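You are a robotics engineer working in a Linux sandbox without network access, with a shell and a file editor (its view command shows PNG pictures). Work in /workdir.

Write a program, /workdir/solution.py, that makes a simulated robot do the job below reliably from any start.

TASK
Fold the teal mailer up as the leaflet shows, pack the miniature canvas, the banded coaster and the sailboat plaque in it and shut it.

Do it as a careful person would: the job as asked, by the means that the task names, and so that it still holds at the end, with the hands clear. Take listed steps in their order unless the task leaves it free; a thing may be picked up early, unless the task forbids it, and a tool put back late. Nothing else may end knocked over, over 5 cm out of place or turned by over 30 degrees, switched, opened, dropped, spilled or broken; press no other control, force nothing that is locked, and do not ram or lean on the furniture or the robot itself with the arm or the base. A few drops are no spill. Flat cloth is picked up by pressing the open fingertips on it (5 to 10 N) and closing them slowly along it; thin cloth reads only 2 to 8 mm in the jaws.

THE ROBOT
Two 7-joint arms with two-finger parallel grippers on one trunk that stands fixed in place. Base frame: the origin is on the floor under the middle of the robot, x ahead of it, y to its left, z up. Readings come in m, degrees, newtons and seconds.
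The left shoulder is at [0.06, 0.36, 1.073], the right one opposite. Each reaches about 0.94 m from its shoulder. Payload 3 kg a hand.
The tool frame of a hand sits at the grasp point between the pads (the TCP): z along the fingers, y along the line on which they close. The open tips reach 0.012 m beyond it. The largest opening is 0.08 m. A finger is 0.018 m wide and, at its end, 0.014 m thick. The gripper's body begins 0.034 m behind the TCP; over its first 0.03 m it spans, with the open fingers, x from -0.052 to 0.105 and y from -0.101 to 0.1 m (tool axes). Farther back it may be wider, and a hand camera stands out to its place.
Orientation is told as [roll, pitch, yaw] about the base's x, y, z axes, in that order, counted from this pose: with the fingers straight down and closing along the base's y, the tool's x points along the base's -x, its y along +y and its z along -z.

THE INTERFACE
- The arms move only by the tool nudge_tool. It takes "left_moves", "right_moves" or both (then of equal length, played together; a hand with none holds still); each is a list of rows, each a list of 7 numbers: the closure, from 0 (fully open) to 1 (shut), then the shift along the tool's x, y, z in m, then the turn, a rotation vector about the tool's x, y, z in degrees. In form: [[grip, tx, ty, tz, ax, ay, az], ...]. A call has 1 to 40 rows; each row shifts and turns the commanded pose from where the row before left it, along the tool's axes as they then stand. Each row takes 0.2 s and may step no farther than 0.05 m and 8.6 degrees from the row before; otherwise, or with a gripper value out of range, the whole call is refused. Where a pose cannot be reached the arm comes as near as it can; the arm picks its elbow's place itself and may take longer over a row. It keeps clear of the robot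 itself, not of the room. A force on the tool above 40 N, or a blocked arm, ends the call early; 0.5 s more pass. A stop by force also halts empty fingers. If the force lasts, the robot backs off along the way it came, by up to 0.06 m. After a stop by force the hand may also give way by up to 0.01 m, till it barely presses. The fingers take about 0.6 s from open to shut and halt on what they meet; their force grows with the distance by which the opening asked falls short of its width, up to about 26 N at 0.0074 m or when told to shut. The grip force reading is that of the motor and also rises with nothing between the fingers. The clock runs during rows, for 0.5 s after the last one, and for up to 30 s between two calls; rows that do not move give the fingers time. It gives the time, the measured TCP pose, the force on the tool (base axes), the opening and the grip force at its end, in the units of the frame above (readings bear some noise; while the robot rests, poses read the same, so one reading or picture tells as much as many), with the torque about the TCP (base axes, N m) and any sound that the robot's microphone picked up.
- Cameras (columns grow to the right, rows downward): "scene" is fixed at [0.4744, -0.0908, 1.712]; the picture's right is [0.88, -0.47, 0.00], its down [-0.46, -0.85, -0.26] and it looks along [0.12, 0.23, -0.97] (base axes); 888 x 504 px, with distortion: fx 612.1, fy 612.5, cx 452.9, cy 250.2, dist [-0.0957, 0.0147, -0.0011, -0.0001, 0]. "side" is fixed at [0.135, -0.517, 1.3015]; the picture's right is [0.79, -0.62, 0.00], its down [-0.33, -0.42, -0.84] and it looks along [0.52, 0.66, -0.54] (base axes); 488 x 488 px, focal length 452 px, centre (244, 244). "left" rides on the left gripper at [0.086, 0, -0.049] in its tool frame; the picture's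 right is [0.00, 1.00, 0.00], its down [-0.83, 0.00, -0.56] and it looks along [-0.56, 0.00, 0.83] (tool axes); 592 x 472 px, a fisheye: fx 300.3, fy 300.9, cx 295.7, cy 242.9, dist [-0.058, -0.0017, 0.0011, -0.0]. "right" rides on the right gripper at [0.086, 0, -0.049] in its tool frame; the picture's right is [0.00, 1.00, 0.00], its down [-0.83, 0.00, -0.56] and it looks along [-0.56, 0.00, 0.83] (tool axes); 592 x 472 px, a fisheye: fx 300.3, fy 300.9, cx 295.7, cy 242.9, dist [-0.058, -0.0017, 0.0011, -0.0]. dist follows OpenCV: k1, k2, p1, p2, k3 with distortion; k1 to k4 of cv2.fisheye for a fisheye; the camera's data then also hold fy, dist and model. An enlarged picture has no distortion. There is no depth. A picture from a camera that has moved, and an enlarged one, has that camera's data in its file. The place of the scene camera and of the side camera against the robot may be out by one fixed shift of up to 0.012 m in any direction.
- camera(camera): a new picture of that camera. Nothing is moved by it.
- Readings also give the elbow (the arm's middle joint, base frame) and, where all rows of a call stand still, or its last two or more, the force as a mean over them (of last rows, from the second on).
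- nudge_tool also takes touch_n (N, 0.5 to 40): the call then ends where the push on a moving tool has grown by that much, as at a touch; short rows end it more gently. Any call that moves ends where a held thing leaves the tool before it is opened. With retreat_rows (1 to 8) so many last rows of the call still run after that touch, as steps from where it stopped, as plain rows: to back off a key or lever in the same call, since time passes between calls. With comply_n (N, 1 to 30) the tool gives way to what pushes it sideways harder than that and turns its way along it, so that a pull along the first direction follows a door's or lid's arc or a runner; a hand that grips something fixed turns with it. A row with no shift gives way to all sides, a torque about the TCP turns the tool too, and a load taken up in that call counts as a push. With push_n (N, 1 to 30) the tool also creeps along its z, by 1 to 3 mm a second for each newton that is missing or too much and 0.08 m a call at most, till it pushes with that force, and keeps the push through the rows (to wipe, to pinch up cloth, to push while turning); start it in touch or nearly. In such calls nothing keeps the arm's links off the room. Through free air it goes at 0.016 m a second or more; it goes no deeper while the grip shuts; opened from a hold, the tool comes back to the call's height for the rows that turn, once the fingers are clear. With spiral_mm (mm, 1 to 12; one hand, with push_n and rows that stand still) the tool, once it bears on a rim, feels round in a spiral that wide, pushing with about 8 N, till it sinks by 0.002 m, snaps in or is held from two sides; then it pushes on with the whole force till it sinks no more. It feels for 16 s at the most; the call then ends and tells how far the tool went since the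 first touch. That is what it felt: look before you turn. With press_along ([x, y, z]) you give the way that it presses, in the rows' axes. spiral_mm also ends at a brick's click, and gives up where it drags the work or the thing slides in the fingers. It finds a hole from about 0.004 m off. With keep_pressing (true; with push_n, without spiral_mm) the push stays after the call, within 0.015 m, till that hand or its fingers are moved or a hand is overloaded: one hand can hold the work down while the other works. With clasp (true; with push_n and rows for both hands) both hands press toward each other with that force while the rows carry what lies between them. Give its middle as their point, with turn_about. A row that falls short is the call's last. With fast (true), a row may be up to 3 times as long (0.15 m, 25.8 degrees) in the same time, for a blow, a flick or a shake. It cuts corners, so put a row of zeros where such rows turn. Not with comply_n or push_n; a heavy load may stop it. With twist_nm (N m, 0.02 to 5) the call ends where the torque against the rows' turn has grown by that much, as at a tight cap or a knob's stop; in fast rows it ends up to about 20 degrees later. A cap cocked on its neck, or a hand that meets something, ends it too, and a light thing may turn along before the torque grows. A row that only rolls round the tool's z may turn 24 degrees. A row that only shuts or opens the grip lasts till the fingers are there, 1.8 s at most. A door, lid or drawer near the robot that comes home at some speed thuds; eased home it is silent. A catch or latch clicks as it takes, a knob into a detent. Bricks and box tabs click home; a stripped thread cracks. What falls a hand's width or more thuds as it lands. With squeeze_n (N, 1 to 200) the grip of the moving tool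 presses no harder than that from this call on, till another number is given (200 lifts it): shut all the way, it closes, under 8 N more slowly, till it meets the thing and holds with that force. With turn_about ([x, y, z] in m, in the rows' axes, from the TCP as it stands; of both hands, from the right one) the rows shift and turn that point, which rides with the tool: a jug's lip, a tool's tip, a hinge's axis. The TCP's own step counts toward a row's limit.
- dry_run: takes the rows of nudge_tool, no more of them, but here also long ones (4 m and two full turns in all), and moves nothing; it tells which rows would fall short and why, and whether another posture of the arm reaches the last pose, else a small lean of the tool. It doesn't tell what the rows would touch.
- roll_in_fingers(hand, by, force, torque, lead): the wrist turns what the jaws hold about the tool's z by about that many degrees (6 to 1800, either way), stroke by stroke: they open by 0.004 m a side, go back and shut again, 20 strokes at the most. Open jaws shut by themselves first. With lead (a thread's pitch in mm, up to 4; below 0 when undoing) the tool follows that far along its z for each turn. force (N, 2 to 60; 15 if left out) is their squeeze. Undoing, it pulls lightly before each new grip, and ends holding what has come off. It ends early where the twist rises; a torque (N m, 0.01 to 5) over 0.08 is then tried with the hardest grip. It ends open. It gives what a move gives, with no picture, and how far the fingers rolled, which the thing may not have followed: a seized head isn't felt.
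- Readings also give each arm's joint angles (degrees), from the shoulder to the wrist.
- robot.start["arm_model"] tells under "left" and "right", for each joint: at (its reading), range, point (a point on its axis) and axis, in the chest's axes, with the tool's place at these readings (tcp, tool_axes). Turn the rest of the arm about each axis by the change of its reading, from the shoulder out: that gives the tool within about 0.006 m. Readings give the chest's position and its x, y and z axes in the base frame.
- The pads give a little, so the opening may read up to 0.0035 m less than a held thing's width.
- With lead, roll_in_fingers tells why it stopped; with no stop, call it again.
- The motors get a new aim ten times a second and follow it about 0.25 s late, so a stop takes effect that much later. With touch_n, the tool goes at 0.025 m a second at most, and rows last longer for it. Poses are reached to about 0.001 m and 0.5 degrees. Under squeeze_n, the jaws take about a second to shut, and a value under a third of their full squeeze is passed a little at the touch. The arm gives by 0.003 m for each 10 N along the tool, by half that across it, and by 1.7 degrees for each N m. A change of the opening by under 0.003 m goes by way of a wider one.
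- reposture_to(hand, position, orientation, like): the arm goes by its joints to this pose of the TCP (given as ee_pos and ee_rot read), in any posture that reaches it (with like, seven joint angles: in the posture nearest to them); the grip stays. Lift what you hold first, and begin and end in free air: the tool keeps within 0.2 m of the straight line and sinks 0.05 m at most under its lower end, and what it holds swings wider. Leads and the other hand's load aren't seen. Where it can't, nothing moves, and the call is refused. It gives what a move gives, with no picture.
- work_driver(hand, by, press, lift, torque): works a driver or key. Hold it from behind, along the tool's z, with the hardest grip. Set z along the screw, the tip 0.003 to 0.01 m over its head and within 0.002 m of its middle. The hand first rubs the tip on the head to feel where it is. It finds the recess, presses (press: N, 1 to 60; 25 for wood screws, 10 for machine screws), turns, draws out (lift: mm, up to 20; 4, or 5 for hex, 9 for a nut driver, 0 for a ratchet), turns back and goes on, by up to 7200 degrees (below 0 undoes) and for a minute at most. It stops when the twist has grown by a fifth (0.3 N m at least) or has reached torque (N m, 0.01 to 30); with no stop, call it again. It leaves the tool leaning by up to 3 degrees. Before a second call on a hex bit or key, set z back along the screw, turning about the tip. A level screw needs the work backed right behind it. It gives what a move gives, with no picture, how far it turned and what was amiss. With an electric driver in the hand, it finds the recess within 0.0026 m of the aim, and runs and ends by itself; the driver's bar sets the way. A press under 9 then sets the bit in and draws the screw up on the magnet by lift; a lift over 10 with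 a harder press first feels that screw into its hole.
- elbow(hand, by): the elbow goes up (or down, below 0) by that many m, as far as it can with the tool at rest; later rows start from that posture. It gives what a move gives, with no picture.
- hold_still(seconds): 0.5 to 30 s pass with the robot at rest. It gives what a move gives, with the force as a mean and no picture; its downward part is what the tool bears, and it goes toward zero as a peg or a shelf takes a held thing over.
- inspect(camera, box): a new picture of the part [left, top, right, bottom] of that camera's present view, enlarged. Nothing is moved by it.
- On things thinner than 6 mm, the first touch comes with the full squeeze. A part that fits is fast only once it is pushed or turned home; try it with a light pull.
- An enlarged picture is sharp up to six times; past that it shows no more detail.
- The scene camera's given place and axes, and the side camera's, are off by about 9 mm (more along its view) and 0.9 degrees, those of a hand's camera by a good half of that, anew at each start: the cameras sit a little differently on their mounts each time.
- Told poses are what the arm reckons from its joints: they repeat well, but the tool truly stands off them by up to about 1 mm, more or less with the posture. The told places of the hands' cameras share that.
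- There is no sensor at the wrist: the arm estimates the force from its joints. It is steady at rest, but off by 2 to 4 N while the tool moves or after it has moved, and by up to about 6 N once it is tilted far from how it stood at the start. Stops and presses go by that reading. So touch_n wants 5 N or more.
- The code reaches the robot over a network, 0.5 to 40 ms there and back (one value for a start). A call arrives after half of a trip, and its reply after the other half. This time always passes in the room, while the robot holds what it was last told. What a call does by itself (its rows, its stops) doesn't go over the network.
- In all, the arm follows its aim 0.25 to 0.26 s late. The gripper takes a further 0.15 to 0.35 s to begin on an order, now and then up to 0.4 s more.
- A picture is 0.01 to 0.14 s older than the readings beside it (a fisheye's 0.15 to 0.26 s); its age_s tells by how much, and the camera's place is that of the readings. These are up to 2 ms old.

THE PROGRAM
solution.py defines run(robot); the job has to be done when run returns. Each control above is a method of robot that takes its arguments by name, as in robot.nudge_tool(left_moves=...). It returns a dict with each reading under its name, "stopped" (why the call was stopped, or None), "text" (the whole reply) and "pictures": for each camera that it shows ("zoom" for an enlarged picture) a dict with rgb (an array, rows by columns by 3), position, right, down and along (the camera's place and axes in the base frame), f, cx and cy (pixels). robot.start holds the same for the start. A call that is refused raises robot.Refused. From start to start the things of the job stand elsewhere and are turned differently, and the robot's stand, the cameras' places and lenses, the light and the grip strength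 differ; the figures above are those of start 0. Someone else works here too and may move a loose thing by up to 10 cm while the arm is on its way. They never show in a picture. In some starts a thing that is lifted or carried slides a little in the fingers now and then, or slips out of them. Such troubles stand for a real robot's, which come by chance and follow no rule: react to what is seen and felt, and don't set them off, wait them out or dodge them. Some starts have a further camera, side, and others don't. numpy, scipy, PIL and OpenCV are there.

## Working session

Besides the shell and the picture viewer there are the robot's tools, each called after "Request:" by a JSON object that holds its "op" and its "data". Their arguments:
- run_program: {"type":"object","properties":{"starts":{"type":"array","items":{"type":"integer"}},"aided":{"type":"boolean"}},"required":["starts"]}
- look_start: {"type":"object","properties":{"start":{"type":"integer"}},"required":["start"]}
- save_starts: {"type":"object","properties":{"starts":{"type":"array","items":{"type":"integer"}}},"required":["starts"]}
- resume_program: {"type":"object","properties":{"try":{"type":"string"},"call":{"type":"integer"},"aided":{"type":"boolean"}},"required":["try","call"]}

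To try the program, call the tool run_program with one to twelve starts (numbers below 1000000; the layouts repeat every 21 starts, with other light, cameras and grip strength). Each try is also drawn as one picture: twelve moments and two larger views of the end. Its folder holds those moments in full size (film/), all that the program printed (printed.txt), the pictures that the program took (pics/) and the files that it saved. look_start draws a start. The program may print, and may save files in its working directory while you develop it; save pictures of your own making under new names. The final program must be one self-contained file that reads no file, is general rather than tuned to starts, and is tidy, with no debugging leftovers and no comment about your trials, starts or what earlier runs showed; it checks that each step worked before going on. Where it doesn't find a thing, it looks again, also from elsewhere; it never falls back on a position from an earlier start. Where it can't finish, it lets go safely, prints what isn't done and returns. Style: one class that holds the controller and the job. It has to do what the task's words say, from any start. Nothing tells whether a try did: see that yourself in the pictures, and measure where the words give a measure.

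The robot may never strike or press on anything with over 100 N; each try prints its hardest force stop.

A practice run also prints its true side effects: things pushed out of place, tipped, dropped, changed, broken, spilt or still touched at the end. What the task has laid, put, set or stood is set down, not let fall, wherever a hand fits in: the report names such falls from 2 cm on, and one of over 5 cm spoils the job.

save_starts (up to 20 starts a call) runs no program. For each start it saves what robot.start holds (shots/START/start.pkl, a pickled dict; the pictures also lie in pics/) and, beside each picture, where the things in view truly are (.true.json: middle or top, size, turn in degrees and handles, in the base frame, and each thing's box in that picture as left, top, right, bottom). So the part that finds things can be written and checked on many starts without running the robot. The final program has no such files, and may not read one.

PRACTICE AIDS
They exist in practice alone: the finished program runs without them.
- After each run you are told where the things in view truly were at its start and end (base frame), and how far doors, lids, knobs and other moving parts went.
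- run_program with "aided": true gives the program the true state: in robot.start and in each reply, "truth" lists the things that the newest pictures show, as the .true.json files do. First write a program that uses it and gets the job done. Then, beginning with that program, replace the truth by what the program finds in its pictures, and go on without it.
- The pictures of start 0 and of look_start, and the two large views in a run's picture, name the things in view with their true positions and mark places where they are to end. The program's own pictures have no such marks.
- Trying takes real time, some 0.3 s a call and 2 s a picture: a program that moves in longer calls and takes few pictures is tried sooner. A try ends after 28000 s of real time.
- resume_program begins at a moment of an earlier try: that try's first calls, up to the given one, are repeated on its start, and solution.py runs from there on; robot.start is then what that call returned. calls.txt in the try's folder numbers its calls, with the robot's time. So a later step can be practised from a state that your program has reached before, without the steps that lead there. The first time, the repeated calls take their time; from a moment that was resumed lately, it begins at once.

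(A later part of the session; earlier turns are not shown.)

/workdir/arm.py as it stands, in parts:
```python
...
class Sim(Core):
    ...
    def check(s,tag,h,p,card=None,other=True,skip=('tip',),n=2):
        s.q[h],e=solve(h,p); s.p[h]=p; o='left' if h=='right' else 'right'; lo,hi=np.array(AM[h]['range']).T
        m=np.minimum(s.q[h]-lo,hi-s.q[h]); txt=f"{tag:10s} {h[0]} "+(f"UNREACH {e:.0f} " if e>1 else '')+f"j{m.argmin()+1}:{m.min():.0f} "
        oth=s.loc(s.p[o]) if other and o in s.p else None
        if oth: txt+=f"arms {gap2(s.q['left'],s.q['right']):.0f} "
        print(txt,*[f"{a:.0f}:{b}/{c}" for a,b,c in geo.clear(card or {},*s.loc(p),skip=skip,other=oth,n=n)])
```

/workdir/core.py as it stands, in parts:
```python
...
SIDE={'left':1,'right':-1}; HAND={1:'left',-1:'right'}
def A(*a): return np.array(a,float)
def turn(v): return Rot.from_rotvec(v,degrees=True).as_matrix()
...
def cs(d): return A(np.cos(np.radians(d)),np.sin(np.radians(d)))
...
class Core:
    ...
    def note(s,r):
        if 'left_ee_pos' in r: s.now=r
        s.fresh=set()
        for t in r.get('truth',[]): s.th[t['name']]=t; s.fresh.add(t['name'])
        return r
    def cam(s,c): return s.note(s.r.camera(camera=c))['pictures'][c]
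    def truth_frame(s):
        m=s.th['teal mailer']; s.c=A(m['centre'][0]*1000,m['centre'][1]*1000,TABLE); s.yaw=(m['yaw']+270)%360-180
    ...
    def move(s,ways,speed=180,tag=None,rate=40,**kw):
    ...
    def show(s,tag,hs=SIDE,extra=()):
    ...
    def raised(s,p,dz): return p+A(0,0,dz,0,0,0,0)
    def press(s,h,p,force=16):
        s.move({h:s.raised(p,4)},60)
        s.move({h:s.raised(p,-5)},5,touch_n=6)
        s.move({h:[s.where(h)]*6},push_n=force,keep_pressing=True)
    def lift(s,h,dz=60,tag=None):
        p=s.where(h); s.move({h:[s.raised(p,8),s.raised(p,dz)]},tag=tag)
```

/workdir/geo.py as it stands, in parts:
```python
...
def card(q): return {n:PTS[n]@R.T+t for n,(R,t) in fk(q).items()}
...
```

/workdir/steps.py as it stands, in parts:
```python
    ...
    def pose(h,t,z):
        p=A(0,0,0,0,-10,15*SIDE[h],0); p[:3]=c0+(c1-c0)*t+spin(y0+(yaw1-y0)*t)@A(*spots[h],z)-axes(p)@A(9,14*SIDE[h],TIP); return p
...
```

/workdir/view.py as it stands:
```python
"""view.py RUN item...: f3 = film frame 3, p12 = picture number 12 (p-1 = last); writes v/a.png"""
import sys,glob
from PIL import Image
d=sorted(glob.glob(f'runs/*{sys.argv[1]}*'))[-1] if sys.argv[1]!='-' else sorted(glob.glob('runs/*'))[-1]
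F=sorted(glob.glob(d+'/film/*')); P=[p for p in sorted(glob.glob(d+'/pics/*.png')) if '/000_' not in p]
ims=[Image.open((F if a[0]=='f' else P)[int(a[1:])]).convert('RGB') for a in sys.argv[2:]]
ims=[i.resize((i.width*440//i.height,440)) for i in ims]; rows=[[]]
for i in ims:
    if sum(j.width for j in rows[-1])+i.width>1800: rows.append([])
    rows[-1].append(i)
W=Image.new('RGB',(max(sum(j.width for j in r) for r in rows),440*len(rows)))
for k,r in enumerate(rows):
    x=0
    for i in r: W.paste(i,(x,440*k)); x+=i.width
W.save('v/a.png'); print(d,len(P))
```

View /workdir/start0/pics/000_scene.png

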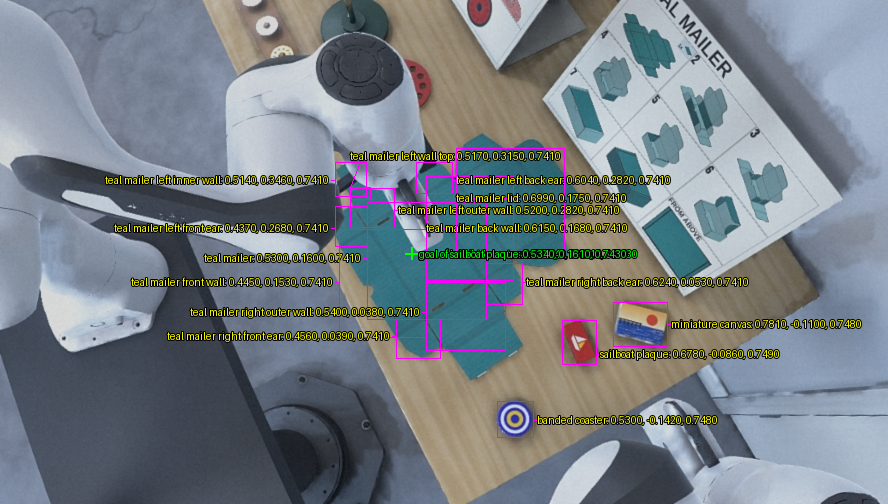

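View /workdir/v/leaf.png

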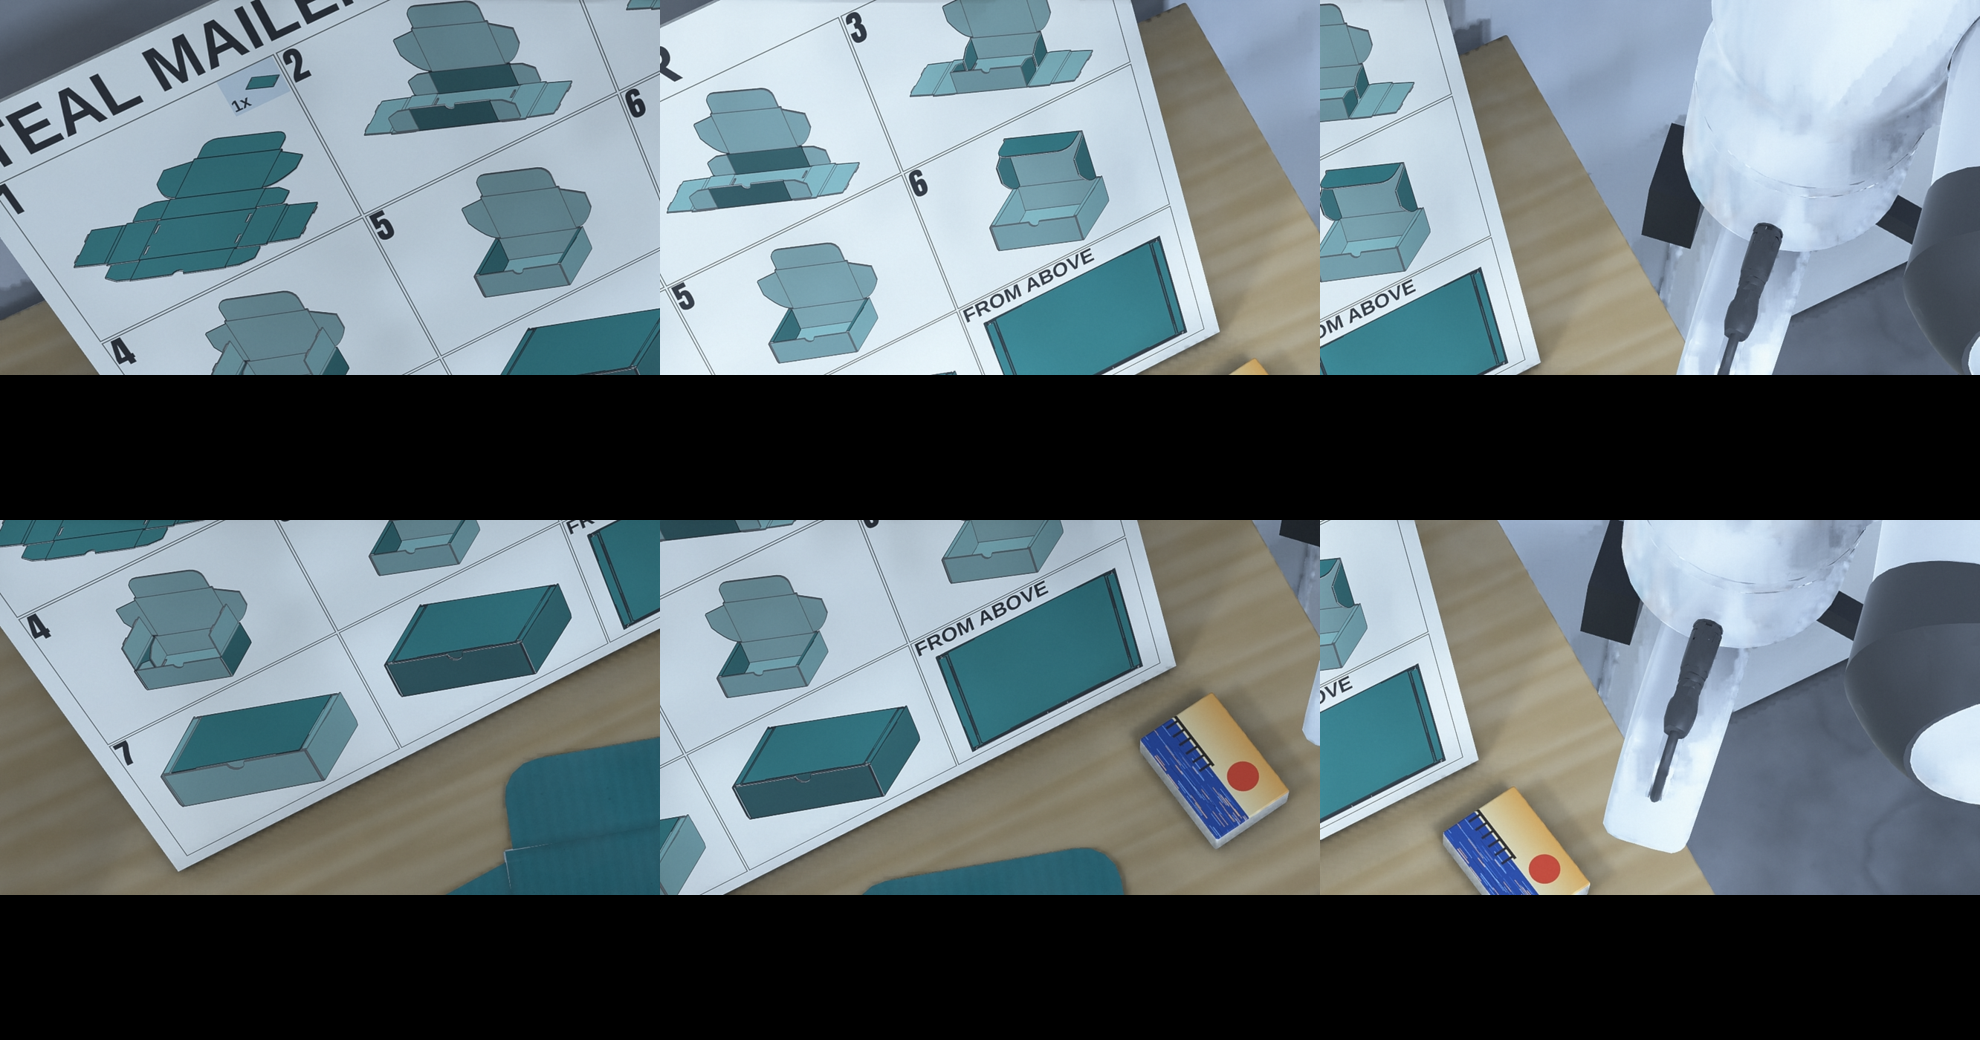

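```bash
cd /workdir
cat > t.py <<'E'
from arm import *
L,R='left','right'
def inv(th,f):
    C=geo.card({'B':th,'F':f}); r=turn([0,th,0]); h=A(56.6,0,1.5)
    return [{k:(v-h)@r.T+h for k,v in C.items()}]
def P(s,th,lean,y,yaw,r=42):
    return s.pose((56.6-113.1*cs(th)[0]+r*cs(lean)[1],y,1.5+113.1*cs(th)[1]+r*cs(lean)[0]),yaw,(lean,0),0,(0,0,0))
for c in ((370,100),(470,100),(540,100)):
  for pin,hold in ((R,L),(L,R)):
    k=SIDE[pin]
    for x,yaw,lean in ((250,-90*k,(0,25*k)),(215,-135*k,(0,20*k))):
      s=Sim(c); print(c,pin,x)
      s.check('pin',pin,s.pose((x,60*k,3),yaw,lean,0),{})
      for th,lean in ((0,0),(100,10),(140,20)):
        s.check(f'th{th}',hold,P(s,th,lean,-55*k,90*k),inv(th,90-th+lean),skip=('tip','neck','root'),n=1)
      s.check('pin',pin,s.p[pin],inv(140,-30))
E
python t.py
```

```text
(370, 100) right 250
pin        r j2:49  0:cam/table 13:neck-/tuck
th0        l j4:7 arms 162  16:body/F
th100      l j4:32 arms 79  16:body/F
th140      l j4:53 arms 68  16:body/F
pin        r j2:49 arms 68  -7:body/eRF -5:bulge/F
(370, 100) right 215
pin        r j6:51  10:neck+/wR 13:neck+/table
th0        l j4:7 arms 131  16:body/F
th100      l j4:32 arms 72  16:body/F
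th140      l j4:53 arms 72  16:body/F
pin        r j6:51 arms 72  -20:bulge/eRF -12:body/Ro
(370, 100) left 250
pin        l j6:55  0:cam/table 13:neck+/tuck
th0        r j4:34 arms 153  16:body/F
th100      r j4:56 arms 54  16:body/F
th140      r j2:62 arms 28  16:body/F
pin        l j6:55 arms 28  -6:body/eLF -5:bulge/F
(370, 100) left 215
pin        l j4:49  10:neck-/wL 13:neck-/table
th0        r j4:34 arms 121  16:body/F
th100      r j4:56 arms 31  16:body/F
th140      r j2:62 arms 34  16:body/F
pin        l j4:49 arms 34  -20:bulge/eLF -12:body/Lo
(470, 100) right 250
pin        r j2:37  0:cam/table 13:neck-/tuck
th0        l j4:21 arms 164  16:body/F
th100      l j4:51 arms 83  16:body/F
th140      l j2:63 arms 72  16:body/F
pin        r j2:37 arms 72  -7:body/eRF -5:bulge/F
(470, 100) right 215
pin        r j2:42  10:neck+/wR 13:neck+/table
th0        l j4:21 arms 131  16:body/F
th100      l j4:51 arms 71  16:body/F
th140      l j2:63 arms 70  16:body/F
pin        r j2:42 arms 70  -20:bulge/eRF -12:body/Ro
(470, 100) left 250
pin        l j2:48  0:cam/table 13:neck+/tuck
th0        r j4:46 arms 142  16:body/F
th100      r j2:67 arms 59  16:body/F
th140      r j2:47 arms 40  16:body/F
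pin        l j2:48 arms 40  -6:body/eLF -5:bulge/F
(470, 100) left 215
pin        l j2:52  10:neck-/wL 13:neck-/table
th0        r j4:46 arms 121  16:body/F
th100      r j2:67 arms 39  16:body/F
th140      r j2:47 arms 45  16:body/F
pin        l j2:52 arms 45  -20:bulge/eLF -12:body/Lo
(540, 100) right 250
pin        r j2:11  0:cam/table 13:neck-/tuck
th0        l j4:32 arms 167  16:body/F
th100      l j4:66 arms 93  16:body/F
th140      l j2:51 arms 83  16:body/F
pin        r j2:11 arms 83  -7:body/eRF -5:bulge/F
(540, 100) right 215
pin        r j2:29  10:neck+/wR 13:neck+/table
th0        l j4:32 arms 130  16:body/F
th100      l j4:66 arms 71  16:body/F
th140      l j2:51 arms 69  16:body/F
pin        r j2:29 arms 69  -20:bulge/eRF -12:body/Ro
(540, 100) left 250
pin        l j2:36  0:cam/table 13:neck+/tuck
th0        r j4:56 arms 132  16:body/F
th100      r j2:57 arms 63  16:body/F
th140      r UNREACH 12 j4:10 arms 52  16:body/F
pin        l j2:36 arms 52  -6:body/eLF -5:bulge/F
(540, 100) left 215
pin        l j2:43  10:neck-/wL 13:neck-/table
th0        r j4:56 arms 121  16:body/F
th100      r j2:57 arms 42  16:body/F
th140      r UNREACH 12 j4:10 arms 51  16:body/F
pin        l j2:43 arms 51  -20:bulge/eLF -12:body/Lo
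```

```bash
cd /workdir; cat > solution.py <<'E'
import sys; sys.path.insert(0,'/workdir')
from steps import *
@guarded
def run(s):
    s.cam('scene'); s.truth_frame()
    s.move({L:s.pose((-130,35,60),0)})
    s.lift(R,70); hp=s.pose((0,-178,3),90,(0,-15),80,point=(9,0,TIP)); s.move({R:s.raised(hp,60)}); s.press(R,hp,20)
    B=lambda x,z,lean=-15,k=-9:s.pose((x,-25,z),0,(lean,0),0,(k,0,TIP))
    def C(t,r=46): return B(-56.5-r*cs(t)[0]-1.5*cs(t)[1],1.5+r*cs(t)[1]-1.5*cs(t)[0],-15)
    def wait(t): s.note(s.r.hold_still(seconds=t))
    s.move({L:[B(-135,60),B(-130,15),B(-105,15)]},80)
    way=[C(t) for t in range(30,131,10)]
    s.move({L:way},80); wait(2); s.move({L:[C(110),C(90),C(60),C(50,60),C(60,110)]},120,tag='set')
    s.cam('scene'); s.truth_frame()
    def P(th,lean,gap=0,r=42,y=55,k=113.1): return s.pose((56.6-k*cs(th)[0]+r*cs(lean)[1],y,1.5+k*cs(th)[1]+r*cs(lean)[0]),-90,(lean,0),gap,(0,0,0))
    s.move({L:[P(0,-12,60,100),P(0,-12,60)]})
    s.move({L:P(0,-12)},tag='pinch'); print(s.now['left_gripper_force'])
    s.move({L:P(0,0)},tag='up')
    s.lift(R,90); hp=s.pose((248,-45,3),150,(10,-10),0,point=(-9,0,TIP)); s.move({R:[s.pose((150,-160,110),120,(5,-15)),s.raised(hp,60)]}); s.press(R,hp,16); s.show('pin'); s.cam('side')
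    lean=lambda th:max(0,(th-70)*.3)
    for a in range(0,140,20):
        s.move({L:[P(t,lean(t),k=114) for t in (a+10,a+20)]},80,tag=f'th{a+20}')
    s.cam('side'); wait(5); s.show('dwell')
    s.move({L:[P(t,lean(t),k=114) for t in range(130,79,-10)]},100,tag='back80')
    s.lift(R,60); s.move({R:s.pose((150,-260,120),110,(5,-15))},tag='Roff')
    for a in range(80,0,-20):
        s.move({L:[P(t,-t*(80-t)/60,k=114) for t in (a-10,a-20)]},80,tag=f'th{a-20}')
    s.move({L:P(0,0,60)},tag='open'); s.cam('side')
E
```

```text
(no output)
```

Request:
{"op": "resume_program", "data": {"try": "023_start8", "call": 14, "aided": true}}

```text
start 8: the program ran to its end; ended at 52 s after 18 calls; force stops 0; side effects: mailer front is still touched; picture: runs/026_start8/film.png
truly, at the start (base frame, m): teal mailer middle [0.504, 0.18, 0.741], turned -89.0 degrees; miniature canvas middle [0.714, -0.089, 0.748], turned -118.0 degrees; teal mailer inside top [0.508, 0.181, 0.743], turned -89.0 degrees; banded coaster middle [0.514, -0.156, 0.748], turned 57.0 degrees; sailboat plaque middle [0.439, -0.141, 0.749], turned -77.0 degrees; teal mailer left back ear middle [0.586, 0.297, 0.741], turned to 0.0 degrees (shut 90.0, open 0.0); teal mailer left lid wing middle [0.672, 0.286, 0.741], turned to 0.0 degrees (shut 90.0, open 0.0); teal mailer back wall middle [0.589, 0.182, 0.741], turned to -0.0 degrees (shut 90.0, open 0.0); teal mailer left outer wall middle [0.502, 0.303, 0.741], turned to -0.0 degrees (shut 90.0, open 0.0); teal mailer lid middle [0.673, 0.183, 0.741], turned to -0.0 degrees (shut 90.0, open 0.0); teal mailer left wall top middle [0.501, 0.335, 0.741], turned to 0.0 degrees (shut 90.0, open 0.0); teal mailer left inner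 wall middle [0.501, 0.367, 0.741], turned to 0.0 degrees (shut 90.0, open 0.0); holed disc middle [0.635, 0.459, 0.75], turned -90.0 degrees; teal mailer tuck flap middle [0.753, 0.184, 0.741], turned to -0.0 degrees (shut 90.0, open 0.0); teal mailer right inner wall middle [0.507, -0.006, 0.741], turned to 0.0 degrees (shut 90.0, open 0.0); teal mailer left front ear middle [0.418, 0.294, 0.741], turned to -0.0 degrees (shut 90.0, open 0.0)
truly, at the end (base frame, m): teal mailer middle [0.478, 0.138, 0.742], turned -92.0 degrees; miniature canvas middle [0.714, -0.089, 0.748], turned -118.0 degrees; teal mailer inside top [0.482, 0.137, 0.743], turned -92.0 degrees; banded coaster middle [0.514, -0.156, 0.748], turned 57.0 degrees; sailboat plaque middle [0.439, -0.141, 0.749], turned -77.0 degrees; teal mailer front wall middle [0.421, 0.14, 0.77], turned to 89.3 degrees (shut 90.0, open 0.0); teal mailer left front ear middle [0.426, 0.255, 0.769], turned to 0.0 degrees (shut 90.0, open 0.0); teal mailer tuck flap middle [0.728, 0.128, 0.742], turned to -0.0 degrees (shut 90.0, open 0.0); teal mailer left outer wall middle [0.483, 0.26, 0.742], turned to 0.1 degrees (shut 90.0, open 0.0); teal mailer right lid wing middle [0.644, 0.028, 0.742], turned to 0.7 degrees (shut 90.0, open 0.0); teal mailer left wall top middle [0.484, 0.292, 0.742], turned to -0.1 degrees (shut 90.0, open 0.0); teal mailer lid middle [0.647, 0.131, 0.742], turned to 0.0 degrees (shut 90.0, open 0.0); teal mailer left inner wall middle [0.485, 0.324, 0.742], turned to 0.2 degrees (shut 90.0, open 0.0); teal mailer back wall middle [0.564, 0.134, 0.742], turned to 0.1 degrees (shut 90.0, open 0.0); teal mailer left back ear middle [0.567, 0.249, 0.742], turned to 0.1 degrees (shut 90.0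, open 0.0); teal mailer right front ear middle [0.417, 0.025, 0.769], turned to 0.1 degrees (shut 90.0, open 0.0)
truly, parts that move: teal mailer left back ear turns from 90 (shut) to 0 (open) degrees: 0 at the start, 0 to 0.1 on the way, 0.1 at the end; teal mailer left lid wing turns from 90 (shut) to 0 (open) degrees: 0 at the start, 0 to 0 on the way, 0 at the end; teal mailer back wall turns from 90 (shut) to 0 (open) degrees: -0 at the start, -0 to 0.1 on the way, 0.1 at the end; teal mailer left outer wall turns from 90 (shut) to 0 (open) degrees: -0 at the start, -0 to 0.1 on the way, 0.1 at the end; teal mailer lid turns from 90 (shut) to 0 (open) degrees: -0 at the start, -0 to -0 on the way, 0 at the end; teal mailer left wall top turns from 90 (shut) to 0 (open) degrees: 0 at the start, -0.1 to 0 on the way, -0.1 at the end; teal mailer left inner wall turns from 90 (shut) to 0 (open) degrees: 0 at the start, 0 to 0.2 on the way, 0.2 at the end; teal mailer tuck flap turns from 90 (shut) to 0 (open) degrees: -0 at the start, -0 to -0 on the way, -0 at the end
[42] set |L [-122. -24.9 92.3] F[ 0.2 1.1 -1.2] op0.0 | F=69 M[3, 2, 2] -1/0
[47] pinch |L [-62.8 54.9 30.7] F[-0.9 -2.9 0. ] op2.8 | F=78 M[0, 0, 2] 0/0
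21.7
[48] up |L [-56.9 55.1 31.2] F[-0.8 -0.5 0.5] op2.8 | F=89 M[0, 0, 2] 0/0
[52] None |R [249.7 -54.9 62.8] F[ 0.4 -0.6 -0.3] op0.0 err[-6.1 -5.5 1.9 -1.3 -0.1 -0.3] | F=89 M[0, 0, 2] 0/0 right hand out of reach, approached as far as the arm can: row 10 (row 10: the arm is stretched; short by 0.008 m and 1.0 degrees)
STOPPED
```

```bash
cd /workdir; cat runs/026_start8/calls.txt | tail -22; cat > solution.py <<'E'
import sys; sys.path.insert(0,'/workdir')
from steps import *
@guarded
def run(s):
    s.cam('scene'); s.truth_frame()
    def wait(t): s.note(s.r.hold_still(seconds=t))
    def P(th,lean,gap=0,r=42,y=55,k=113.1): return s.pose((56.6-k*cs(th)[0]+r*cs(lean)[1],y,1.5+k*cs(th)[1]+r*cs(lean)[0]),-90,(lean,0),gap,(0,0,0))
    s.lift(R,90); s.c+=A(-40,-20,0); s.move({L:P(0,0)},60,tag='pull')
    hp=s.pose((248,-45,3),150,(5,-10),0,point=(-9,0,TIP)); s.move({R:[s.pose((150,-160,110),120,(5,-15)),s.raised(hp,60)]}); s.press(R,hp,16); s.show('pin'); s.cam('side')
    lean=lambda th:max(0,(th-70)*.3)
    for a in range(0,140,20):
        s.move({L:[P(t,lean(t),k=114) for t in (a+10,a+20)]},80,tag=f'th{a+20}')
    s.cam('side'); wait(5); s.show('dwell')
    s.move({L:[P(t,lean(t),k=114) for t in range(130,79,-10)]},100,tag='back80')
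    s.lift(R,60); s.move({R:s.pose((150,-260,120),110,(5,-15))},tag='Roff')
    for a in range(80,0,-20):
        s.move({L:[P(t,-t*(80-t)/60,k=114) for t in (a-10,a-20)]},80,tag=f'th{a-20}')
    s.move({L:P(0,0,60)},tag='open'); s.cam('side')
E
```

```text
11 17.8 s nudge_tool
12 19.9 s nudge_tool
13 23.1 s nudge_tool
14 24.0 s nudge_tool
15 24.0 s camera
16 25.0 s nudge_tool
17 26.1 s nudge_tool
18 27.6 s nudge_tool
19 29.2 s nudge_tool
20 31.0 s nudge_tool
21 32.8 s nudge_tool
22 35.1 s nudge_tool
23 37.8 s nudge_tool
24 40.3 s hold_still
25 42.2 s nudge_tool
26 42.3 s camera
27 45.6 s nudge_tool
28 46.9 s nudge_tool
29 47.8 s nudge_tool
30 49.1 s nudge_tool
31 52.1 s nudge_tool
32 52.2 s camera
```

Request:
{"op": "resume_program", "data": {"try": "026_start8", "call": 29, "aided": true}}

```text
start 8: the program ran to its end; ended at 85 s after 26 calls; force stops 0; side effects: mailer front is still touched; picture: runs/027_start8/film.png
truly, at the start (base frame, m): teal mailer middle [0.504, 0.18, 0.741], turned -89.0 degrees; miniature canvas middle [0.714, -0.089, 0.748], turned -118.0 degrees; teal mailer inside top [0.508, 0.181, 0.743], turned -89.0 degrees; banded coaster middle [0.514, -0.156, 0.748], turned 57.0 degrees; sailboat plaque middle [0.439, -0.141, 0.749], turned -77.0 degrees; teal mailer left back ear middle [0.586, 0.297, 0.741], turned to 0.0 degrees (shut 90.0, open 0.0); teal mailer left lid wing middle [0.672, 0.286, 0.741], turned to 0.0 degrees (shut 90.0, open 0.0); teal mailer back wall middle [0.589, 0.182, 0.741], turned to -0.0 degrees (shut 90.0, open 0.0); teal mailer left outer wall middle [0.502, 0.303, 0.741], turned to -0.0 degrees (shut 90.0, open 0.0); teal mailer lid middle [0.673, 0.183, 0.741],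 turned to -0.0 degrees (shut 90.0, open 0.0); teal mailer left wall top middle [0.501, 0.335, 0.741], turned to 0.0 degrees (shut 90.0, open 0.0); teal mailer left inner wall middle [0.501, 0.367, 0.741], turned to 0.0 degrees (shut 90.0, open 0.0); holed disc middle [0.635, 0.459, 0.75], turned -90.0 degrees; teal mailer tuck flap middle [0.753, 0.184, 0.741], turned to -0.0 degrees (shut 90.0, open 0.0); teal mailer right inner wall middle [0.507, -0.006, 0.741], turned to 0.0 degrees (shut 90.0, open 0.0); teal mailer left front ear middle [0.418, 0.294, 0.741], turned to -0.0 degrees (shut 90.0, open 0.0)
truly, at the end (base frame, m): teal mailer middle [0.457, 0.115, 0.745], turned -94.0 degrees; miniature canvas middle [0.714, -0.089, 0.748], turned -118.0 degrees; teal mailer inside top [0.461, 0.115, 0.746], turned -94.0 degrees; banded coaster middle [0.514, -0.156, 0.748], turned 57.0 degrees; sailboat plaque middle [0.439, -0.141, 0.749], turned -77.0 degrees; teal mailer front wall middle [0.376, 0.122, 0.762], turned to 26.1 degrees (shut 90.0, open 0.0); teal mailer left front ear middle [0.385, 0.236, 0.762], turned to 0.0 degrees (shut 90.0, open 0.0); teal mailer left outer wall middle [0.466, 0.238, 0.745], turned to 0.5 degrees (shut 90.0, open 0.0); teal mailer left wall top middle [0.469, 0.27, 0.745], turned to -0.1 degrees (shut 90.0, open 0.0); teal mailer back wall middle [0.526, 0.11, 0.768], turned to 67.7 degrees (shut 90.0, open 0.0); teal mailer left inner wall middle [0.471, 0.301, 0.746], turned to 0.1 degrees (shut 90.0, open 0.0); teal mailer right lid wing middle [0.553, 0.004, 0.845], turned to 0.6 degrees (shut 90.0, open 0.0); teal mailer left back ear middle [0.534, 0.225, 0.766], turned to 0.0 degrees (shut 90.0, open 0.0); teal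 mailer right front ear middle [0.368, 0.007, 0.762], turned to 0.0 degrees (shut 90.0, open 0.0); teal mailer right back ear middle [0.516, -0.004, 0.767], turned to 0.1 degrees (shut 90.0, open 0.0); teal mailer right outer wall middle [0.447, -0.007, 0.745], turned to 0.2 degrees (shut 90.0, open 0.0)
truly, parts that move: teal mailer left back ear turns from 90 (shut) to 0 (open) degrees: 0 at the start, -1.1 to 0.1 on the way, 0 at the end; teal mailer left lid wing turns from 90 (shut) to 0 (open) degrees: 0 at the start, 0 to 0.1 on the way, 0.1 at the end; teal mailer back wall turns from 90 (shut) to 0 (open) degrees: -0 at the start, -0 to 137.4 on the way, 67.7 at the end; teal mailer left outer wall turns from 90 (shut) to 0 (open) degrees: -0 at the start, -1.2 to 0.7 on the way, 0.5 at the end; teal mailer lid turns from 90 (shut) to 0 (open) degrees: -0 at the start, -0 to 16.2 on the way, 0.7 at the end; teal mailer left wall top turns from 90 (shut) to 0 (open) degrees: 0 at the start, -0.1 to 0 on the way, -0.1 at the end; teal mailer left inner wall turns from 90 (shut) to 0 (open) degrees: 0 at the start, 0 to 0.2 on the way, 0.1 at the end; teal mailer tuck flap turns from 90 (shut) to 0 (open) degrees: -0 at the start, -0.2 to 3.5 on the way, -0 at the end
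[50] pull |L [-56.3 55.3 31.6] F[1.4 0.3 0.4] op2.8 | F=89 M[0, 0, 2] 0/0
[58] pin |L [-56.1 55. 32. ] F[ 1.6 -0.2 -0.5] op2.8 |R [256.8 -47.8 3.8] F[-6.1 -4.1 17.4] op0.0 | F=89 M[1, 0, 2] 0/0
[59] th20 |L [-51.7 55.3 69.3] F[-2.6 1.5 1.6] op2.8 | F=79 B=4 lid=5 tuck=4 M[3, 0, 28] 0/12
[60] th40 |L [-33.8 55.7 104.5] F[-7.9 4.3 1.6] op3.1 err[-2.8 0.8 0.1 0. 1. -0.2] | F=63 B=14 lid=16 M[13, 0, 46] 0/30
[62] th60 |L [ 1.5 55.2 131.3] F[-8.2 0.9 4.1] op3.1 | F=34 B=54 lid=4 M[30, 0, 54] 0/58
[63] th80 |L [ 37.9 54.6 144.2] F[-5. 1.6 3.4] op2.8 | F=16 B=76 lid=2 M[47, 0, 59] 0/78
[64] th100 |L [ 82. 55. 143.3] F[-1.3 3.5 4. ] op2.8 | B=98 M[68, -1, 59] 0/99
[66] th120 |L [121.9 55.2 129.3] F[-0.3 2.1 4.3] op2.8 | F=-13 B=119 M[86, -1, 51] 0/119
[67] th140 |L [156.7 55.2 104.3] F[1.5 3.3 8.4] op2.8 err[ 2.2 0.1 1.9 0. -0.1 -0.1] | F=-29 B=137 lid=3 M[102, 0, 41] 1/140
[73] dwell |L [156.8 55.1 104.3] F[1.5 4.4 7.7] op2.8 |R [258.7 -47.5 3.8] F[ 0.1 -3.5 15.4] op0.0 | F=-29 B=137 lid=3 M[102, 0, 41] 1/140
[76] back80 |L [ 37.4 53.8 141.8] F[0.4 0. 3.5] op2.5 | F=14 B=78 M[48, -1, 57] 1/79
[79] Roff |R [ 150.1 -259.7 119.2] F[1.1 2. 0.6] op0.0 | F=14 B=79 M[47, -1, 57] 0/79
[80] th60 |L [-11.1 54.8 126. ] F[-0.6 -0.3 2.7] op2.5 err[-0.6 -0.2 -2.1 0.1 -0.1 -0.2] | F=11 B=67 M[28, -1, 50] 0/59
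[81] th40 |L [-43.6 55. 101.8] F[ 0.5 0.4 -0.8] op2.5 | F=23 B=66 M[13, -1, 39] 0/40
[83] th20 |L [-61.2 55.5 68. ] F[-1.7 -0.7 1.8] op2.5 | F=50 B=66 M[2, 0, 21] 0/20
[84] th0 |L [-57.3 54.9 31.3] F[ 0.9 -1.4 2.3] op2.5 | F=89 B=66 M[-1, 0, 2] 0/0
[85] open |L [-56.3 55.1 30.5] F[-0.2 1. 0.8] op60.1 | F=26 B=68 M[19, -2, 5] -2/3
```

```bash
cd /workdir; cat runs/027_start8/calls.txt | tail -27 | tr '\n' ';'; python view.py - p1 p2 p3
```

```text
29 47.8 s nudge_tool;30 47.8 s camera;31 49.2 s nudge_tool;32 50.5 s nudge_tool;33 53.0 s nudge_tool;34 54.5 s nudge_tool;35 56.0 s nudge_tool;36 57.7 s nudge_tool;37 57.7 s camera;38 59.1 s nudge_tool;39 60.4 s nudge_tool;40 61.7 s nudge_tool;41 63.0 s nudge_tool;42 64.4 s nudge_tool;43 65.7 s nudge_tool;44 67.0 s nudge_tool;45 67.0 s camera;46 72.6 s hold_still;47 75.5 s nudge_tool;48 76.6 s nudge_tool;49 78.6 s nudge_tool;50 79.9 s nudge_tool;51 81.3 s nudge_tool;52 82.6 s nudge_tool;53 84.0 s nudge_tool;54 85.4 s nudge_tool;55 85.4 s camera;runs/027_start8 4
```

View /workdir/v/a.png

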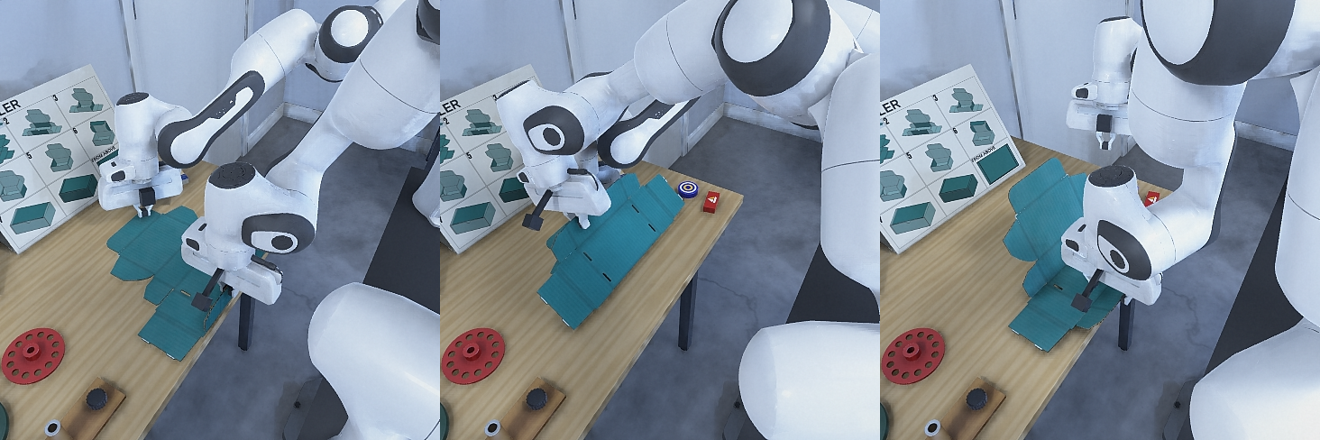

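```bash
cd /workdir
cat > solution.py <<'E'
import sys; sys.path.insert(0,'/workdir')
from steps import *
@guarded
def run(s):
    s.c=A(438,118,TABLE); s.yaw=-2.; s.cam('scene')
    def wait(t): s.note(s.r.hold_still(seconds=t))
    def P(th,lean,gap=0,r=42,y=55,k=113.1): return s.pose((56.6-k*cs(th)[0]+r*cs(lean)[1],y,1.5+k*cs(th)[1]+r*cs(lean)[0]),-90,(lean,0),gap,(0,0,0))
    s.show('start')
    lean=lambda th:max(0,(th-70)*.4)
    s.move({L:P(128,lean(128))})
    s.lift(R,20); s.move({R:[s.pose((260,-150,60),130,(5,-15)),s.pose((150,-300,120),110,(5,-15))]},tag='Roff')
    for a in (140,150,160,168): s.move({L:P(a,lean(a))},80,tag=f'th{a}')
    s.cam('side'); wait(6); s.show('dwell')
    for a in (150,130,110,90,70): s.move({L:P(a,lean(a))},80,tag=f'th{a}')
    s.move({L:[P(t,-t*(80-t)/60) for t in range(60,-1,-10)]},80,tag='down'); s.cam('side'); s.show('down')
E
```

```text
(no output)
```

Request:
{"op": "resume_program", "data": {"try": "027_start8", "call": 43, "aided": true}}

```text
start 8: the program ran to its end; ended at 88 s after 17 calls; force stops 1, the hardest at 46 N; side effects: mailer front is still touched; picture: runs/028_start8/film.png
truly, at the start (base frame, m): teal mailer middle [0.504, 0.18, 0.741], turned -89.0 degrees; miniature canvas middle [0.714, -0.089, 0.748], turned -118.0 degrees; teal mailer inside top [0.508, 0.181, 0.743], turned -89.0 degrees; banded coaster middle [0.514, -0.156, 0.748], turned 57.0 degrees; sailboat plaque middle [0.439, -0.141, 0.749], turned -77.0 degrees; teal mailer left back ear middle [0.586, 0.297, 0.741], turned to 0.0 degrees (shut 90.0, open 0.0); teal mailer left lid wing middle [0.672, 0.286, 0.741], turned to 0.0 degrees (shut 90.0, open 0.0); teal mailer back wall middle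 [0.589, 0.182, 0.741], turned to -0.0 degrees (shut 90.0, open 0.0); teal mailer left outer wall middle [0.502, 0.303, 0.741], turned to -0.0 degrees (shut 90.0, open 0.0); teal mailer lid middle [0.673, 0.183, 0.741], turned to -0.0 degrees (shut 90.0, open 0.0); teal mailer left wall top middle [0.501, 0.335, 0.741], turned to 0.0 degrees (shut 90.0, open 0.0); teal mailer left inner wall middle [0.501, 0.367, 0.741], turned to 0.0 degrees (shut 90.0, open 0.0); holed disc middle [0.635, 0.459, 0.75], turned -90.0 degrees; teal mailer tuck flap middle [0.753, 0.184, 0.741], turned to -0.0 degrees (shut 90.0, open 0.0); teal mailer right inner wall middle [0.507, -0.006, 0.741], turned to 0.0 degrees (shut 90.0, open 0.0); teal mailer left front ear middle [0.418, 0.294, 0.741], turned to -0.0 degrees (shut 90.0, open 0.0)
truly, at the end (base frame, m): teal mailer middle [0.461, 0.117, 0.797], turned -92.0 degrees; miniature canvas middle [0.714, -0.089, 0.748], turned -118.0 degrees; teal mailer inside top [0.463, 0.117, 0.794], turned -92.0 degrees; banded coaster middle [0.514, -0.156, 0.748], turned 57.0 degrees; sailboat plaque middle [0.439, -0.141, 0.749], turned -77.0 degrees; teal mailer front wall middle [0.446, 0.118, 0.881], turned to 1.7 degrees (shut 90.0, open 0.0); teal mailer left front ear middle [0.45, 0.232, 0.88], turned to 0.0 degrees (shut 90.0, open 0.0); teal mailer left outer wall middle [0.464, 0.24, 0.797], turned to -0.6 degrees (shut 90.0, open 0.0); teal mailer left wall top middle [0.465, 0.272, 0.797], turned to -0.1 degrees (shut 90.0, open 0.0); teal mailer left inner wall middle [0.466, 0.304, 0.797], turned to 0.1 degrees (shut 90.0, open 0.0); teal mailer right front ear middle [0.442, 0.003, 0.88], turned to 0.1 degrees (shut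 90.0, open 0.0); teal mailer back wall middle [0.5, 0.116, 0.742], turned to 79.1 degrees (shut 90.0, open 0.0); teal mailer left back ear middle [0.503, 0.231, 0.742], turned to 0.2 degrees (shut 90.0, open 0.0); teal mailer right inner wall middle [0.453, -0.069, 0.797], turned to 0.3 degrees (shut 90.0, open 0.0); teal mailer left lid wing middle [0.584, 0.216, 0.763], turned to 0.6 degrees (shut 90.0, open 0.0); teal mailer lid middle [0.58, 0.113, 0.763], turned to 23.1 degrees (shut 90.0, open 0.0)
truly, parts that move: teal mailer left back ear turns from 90 (shut) to 0 (open) degrees: 0 at the start, -10.9 to 0.2 on the way, 0.2 at the end; teal mailer left lid wing turns from 90 (shut) to 0 (open) degrees: 0 at the start, 0 to 0.6 on the way, 0.6 at the end; teal mailer back wall turns from 90 (shut) to 0 (open) degrees: -0 at the start, -0 to 141.8 on the way, 79.1 at the end; teal mailer left outer wall turns from 90 (shut) to 0 (open) degrees: -0 at the start, -2.4 to 0.1 on the way, -0.6 at the end; teal mailer lid turns from 90 (shut) to 0 (open) degrees: -0 at the start, -0 to 48.8 on the way, 23.1 at the end; teal mailer left wall top turns from 90 (shut) to 0 (open) degrees: 0 at the start, -0.1 to 0 on the way, -0.1 at the end; teal mailer left inner wall turns from 90 (shut) to 0 (open) degrees: 0 at the start, 0 to 0.2 on the way, 0.1 at the end; teal mailer tuck flap turns from 90 (shut) to 0 (open) degrees: -0 at the start, -0.2 to 3.5 on the way, 0.2 at the end
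[66] start |L [122.1 55.1 129.1] F[-0.3 2.1 4.3] op2.8 |R [258.9 -47.7 3.8] F[ 0.4 -3.5 14.9] op0.0 | F=-13 B=119 M[86, -1, 51] 0/119
[71] Roff |R [ 150.4 -299.2 121.9] F[-1.1 1.6 -0.6] op0.0 | F=-15 B=128 M[91, -2, 46] 0/128
[72] th140 |L [157.6 54.4 102.7] F[ 2.3 -1.1 8.7] op2.8 err[ 0.5 -0.6 2.3 -0.1 0.3 -0.1] | F=-21 B=137 Lo=-2 lid=2 M[100, -2, 41] 0/140
[72] th150 |L [171.4 55.5 84. ] F[3.1 1.3 9.7] op2.8 | F=-38 B=140 Lo=-2 eLB=-4 lid=21 M[102, 0, 41] 1/161
[74] th160 |L [179.2 54.6 62.2] F[2.3 0.2 5.3] op2.8 | F=-53 B=141 eLB=-7 lid=39 M[104, 0, 38] 0/180
[74] th168 |L [185.5 55.4 47.1] F[2.4 1.5 4.8] op2.8 | F=-60 B=142 eLB=-10 lid=49 M[110, 0, 35] 0/170
[81] dwell |L [185.3 55.1 46.9] F[0.7 1.4 5.9] op2.5 |R [ 150.4 -299.4 121.9] F[1.3 1. 1.5] op0.0 | F=-60 B=142 eLB=-11 lid=49 M[110, -1, 35] 0/169
[82] th150 |L [169.4 55.2 81.2] F[ 2. -0.4 0.5] op2.5 | F=-45 B=136 eLB=-3 lid=32 M[98, -2, 45] 1/168
[83] th130 |L [141.5 55.4 114.5] F[1. 0.8 1.8] op2.5 | F=-30 B=124 lid=24 M[83, 0, 55] 0/144
[84] th110 |L [102.8 55.1 136.6] F[-0.6 -1. 2.2] op2.5 | F=-16 B=111 lid=24 M[64, -1, 61] 0/122
[86] th90 |L [ 61.6 55.2 143.8] F[-0.2 -0.2 -0.6] op2.5 | F=-3 B=99 lid=23 M[45, 0, 60] 0/102
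[87] th70 |L [ 19.1 55. 142.5] F[-2.7 0.1 18.6] op2.5 err[ 1.1 -0. 5.1 0.1 -0.3 -0.1] | F=8 B=82 lid=23 M[26, -1, 58] 0/82
[88] down |L [ 7.9 55.5 141.3] F[-1.4 0.4 3.8] op2.5 err[ 62.2 -1.6 110. 0.2 -9.8 0.4] | F=2 B=79 lid=23 M[23, 0, 57] 0/79 stopped in row 3 (left hand): the force on the tool passed its limit at 46 N (the readings are from after the stop); the commanded pose is now the mea
[88] down |L [ 7.9 55.5 141.3] F[-1.4 0.4 3.8] op2.5 |R [ 150.8 -299. 121.5] F[-0.5 -0.5 1.1] op0.0 | F=2 B=79 lid=23 M[23, 0, 57] 0/79
```

```bash
cd /workdir
cat > solution.py <<'E'
import sys; sys.path.insert(0,'/workdir')
from steps import *
@guarded
def run(s):
    s.c=A(438,118,TABLE); s.yaw=-2.; s.cam('scene')
    def wait(t): s.note(s.r.hold_still(seconds=t))
    def P(th,lean,gap=0,r=42,y=55,k=113.1): return s.pose((56.6-k*cs(th)[0]+r*cs(lean)[1],y,1.5+k*cs(th)[1]+r*cs(lean)[0]),-90,(lean,0),gap,(0,0,0))
    s.show('start')
    for a,l in ((146,18),(152,15),(158,12),(163,10)): s.move({L:P(a,l,k=112)},40,tag=f'th{a}'); s.show('',[R])
    s.cam('side'); wait(8); s.show('dwell')
    lean=lambda th:max(0,(th-70)*.2)
    s.move({L:[P(t,lean(t),k=114) for t in range(150,89,-10)]},100,tag='back90')
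    s.lift(R,60); s.move({R:s.pose((150,-260,120),110,(5,-15))},tag='Roff')
    s.move({L:[P(t,-t*(90-t)/90,k=115) for t in range(80,-1,-10)]},80,tag='down'); s.cam('side'); s.show('down')
E
```

```text
(no output)
```

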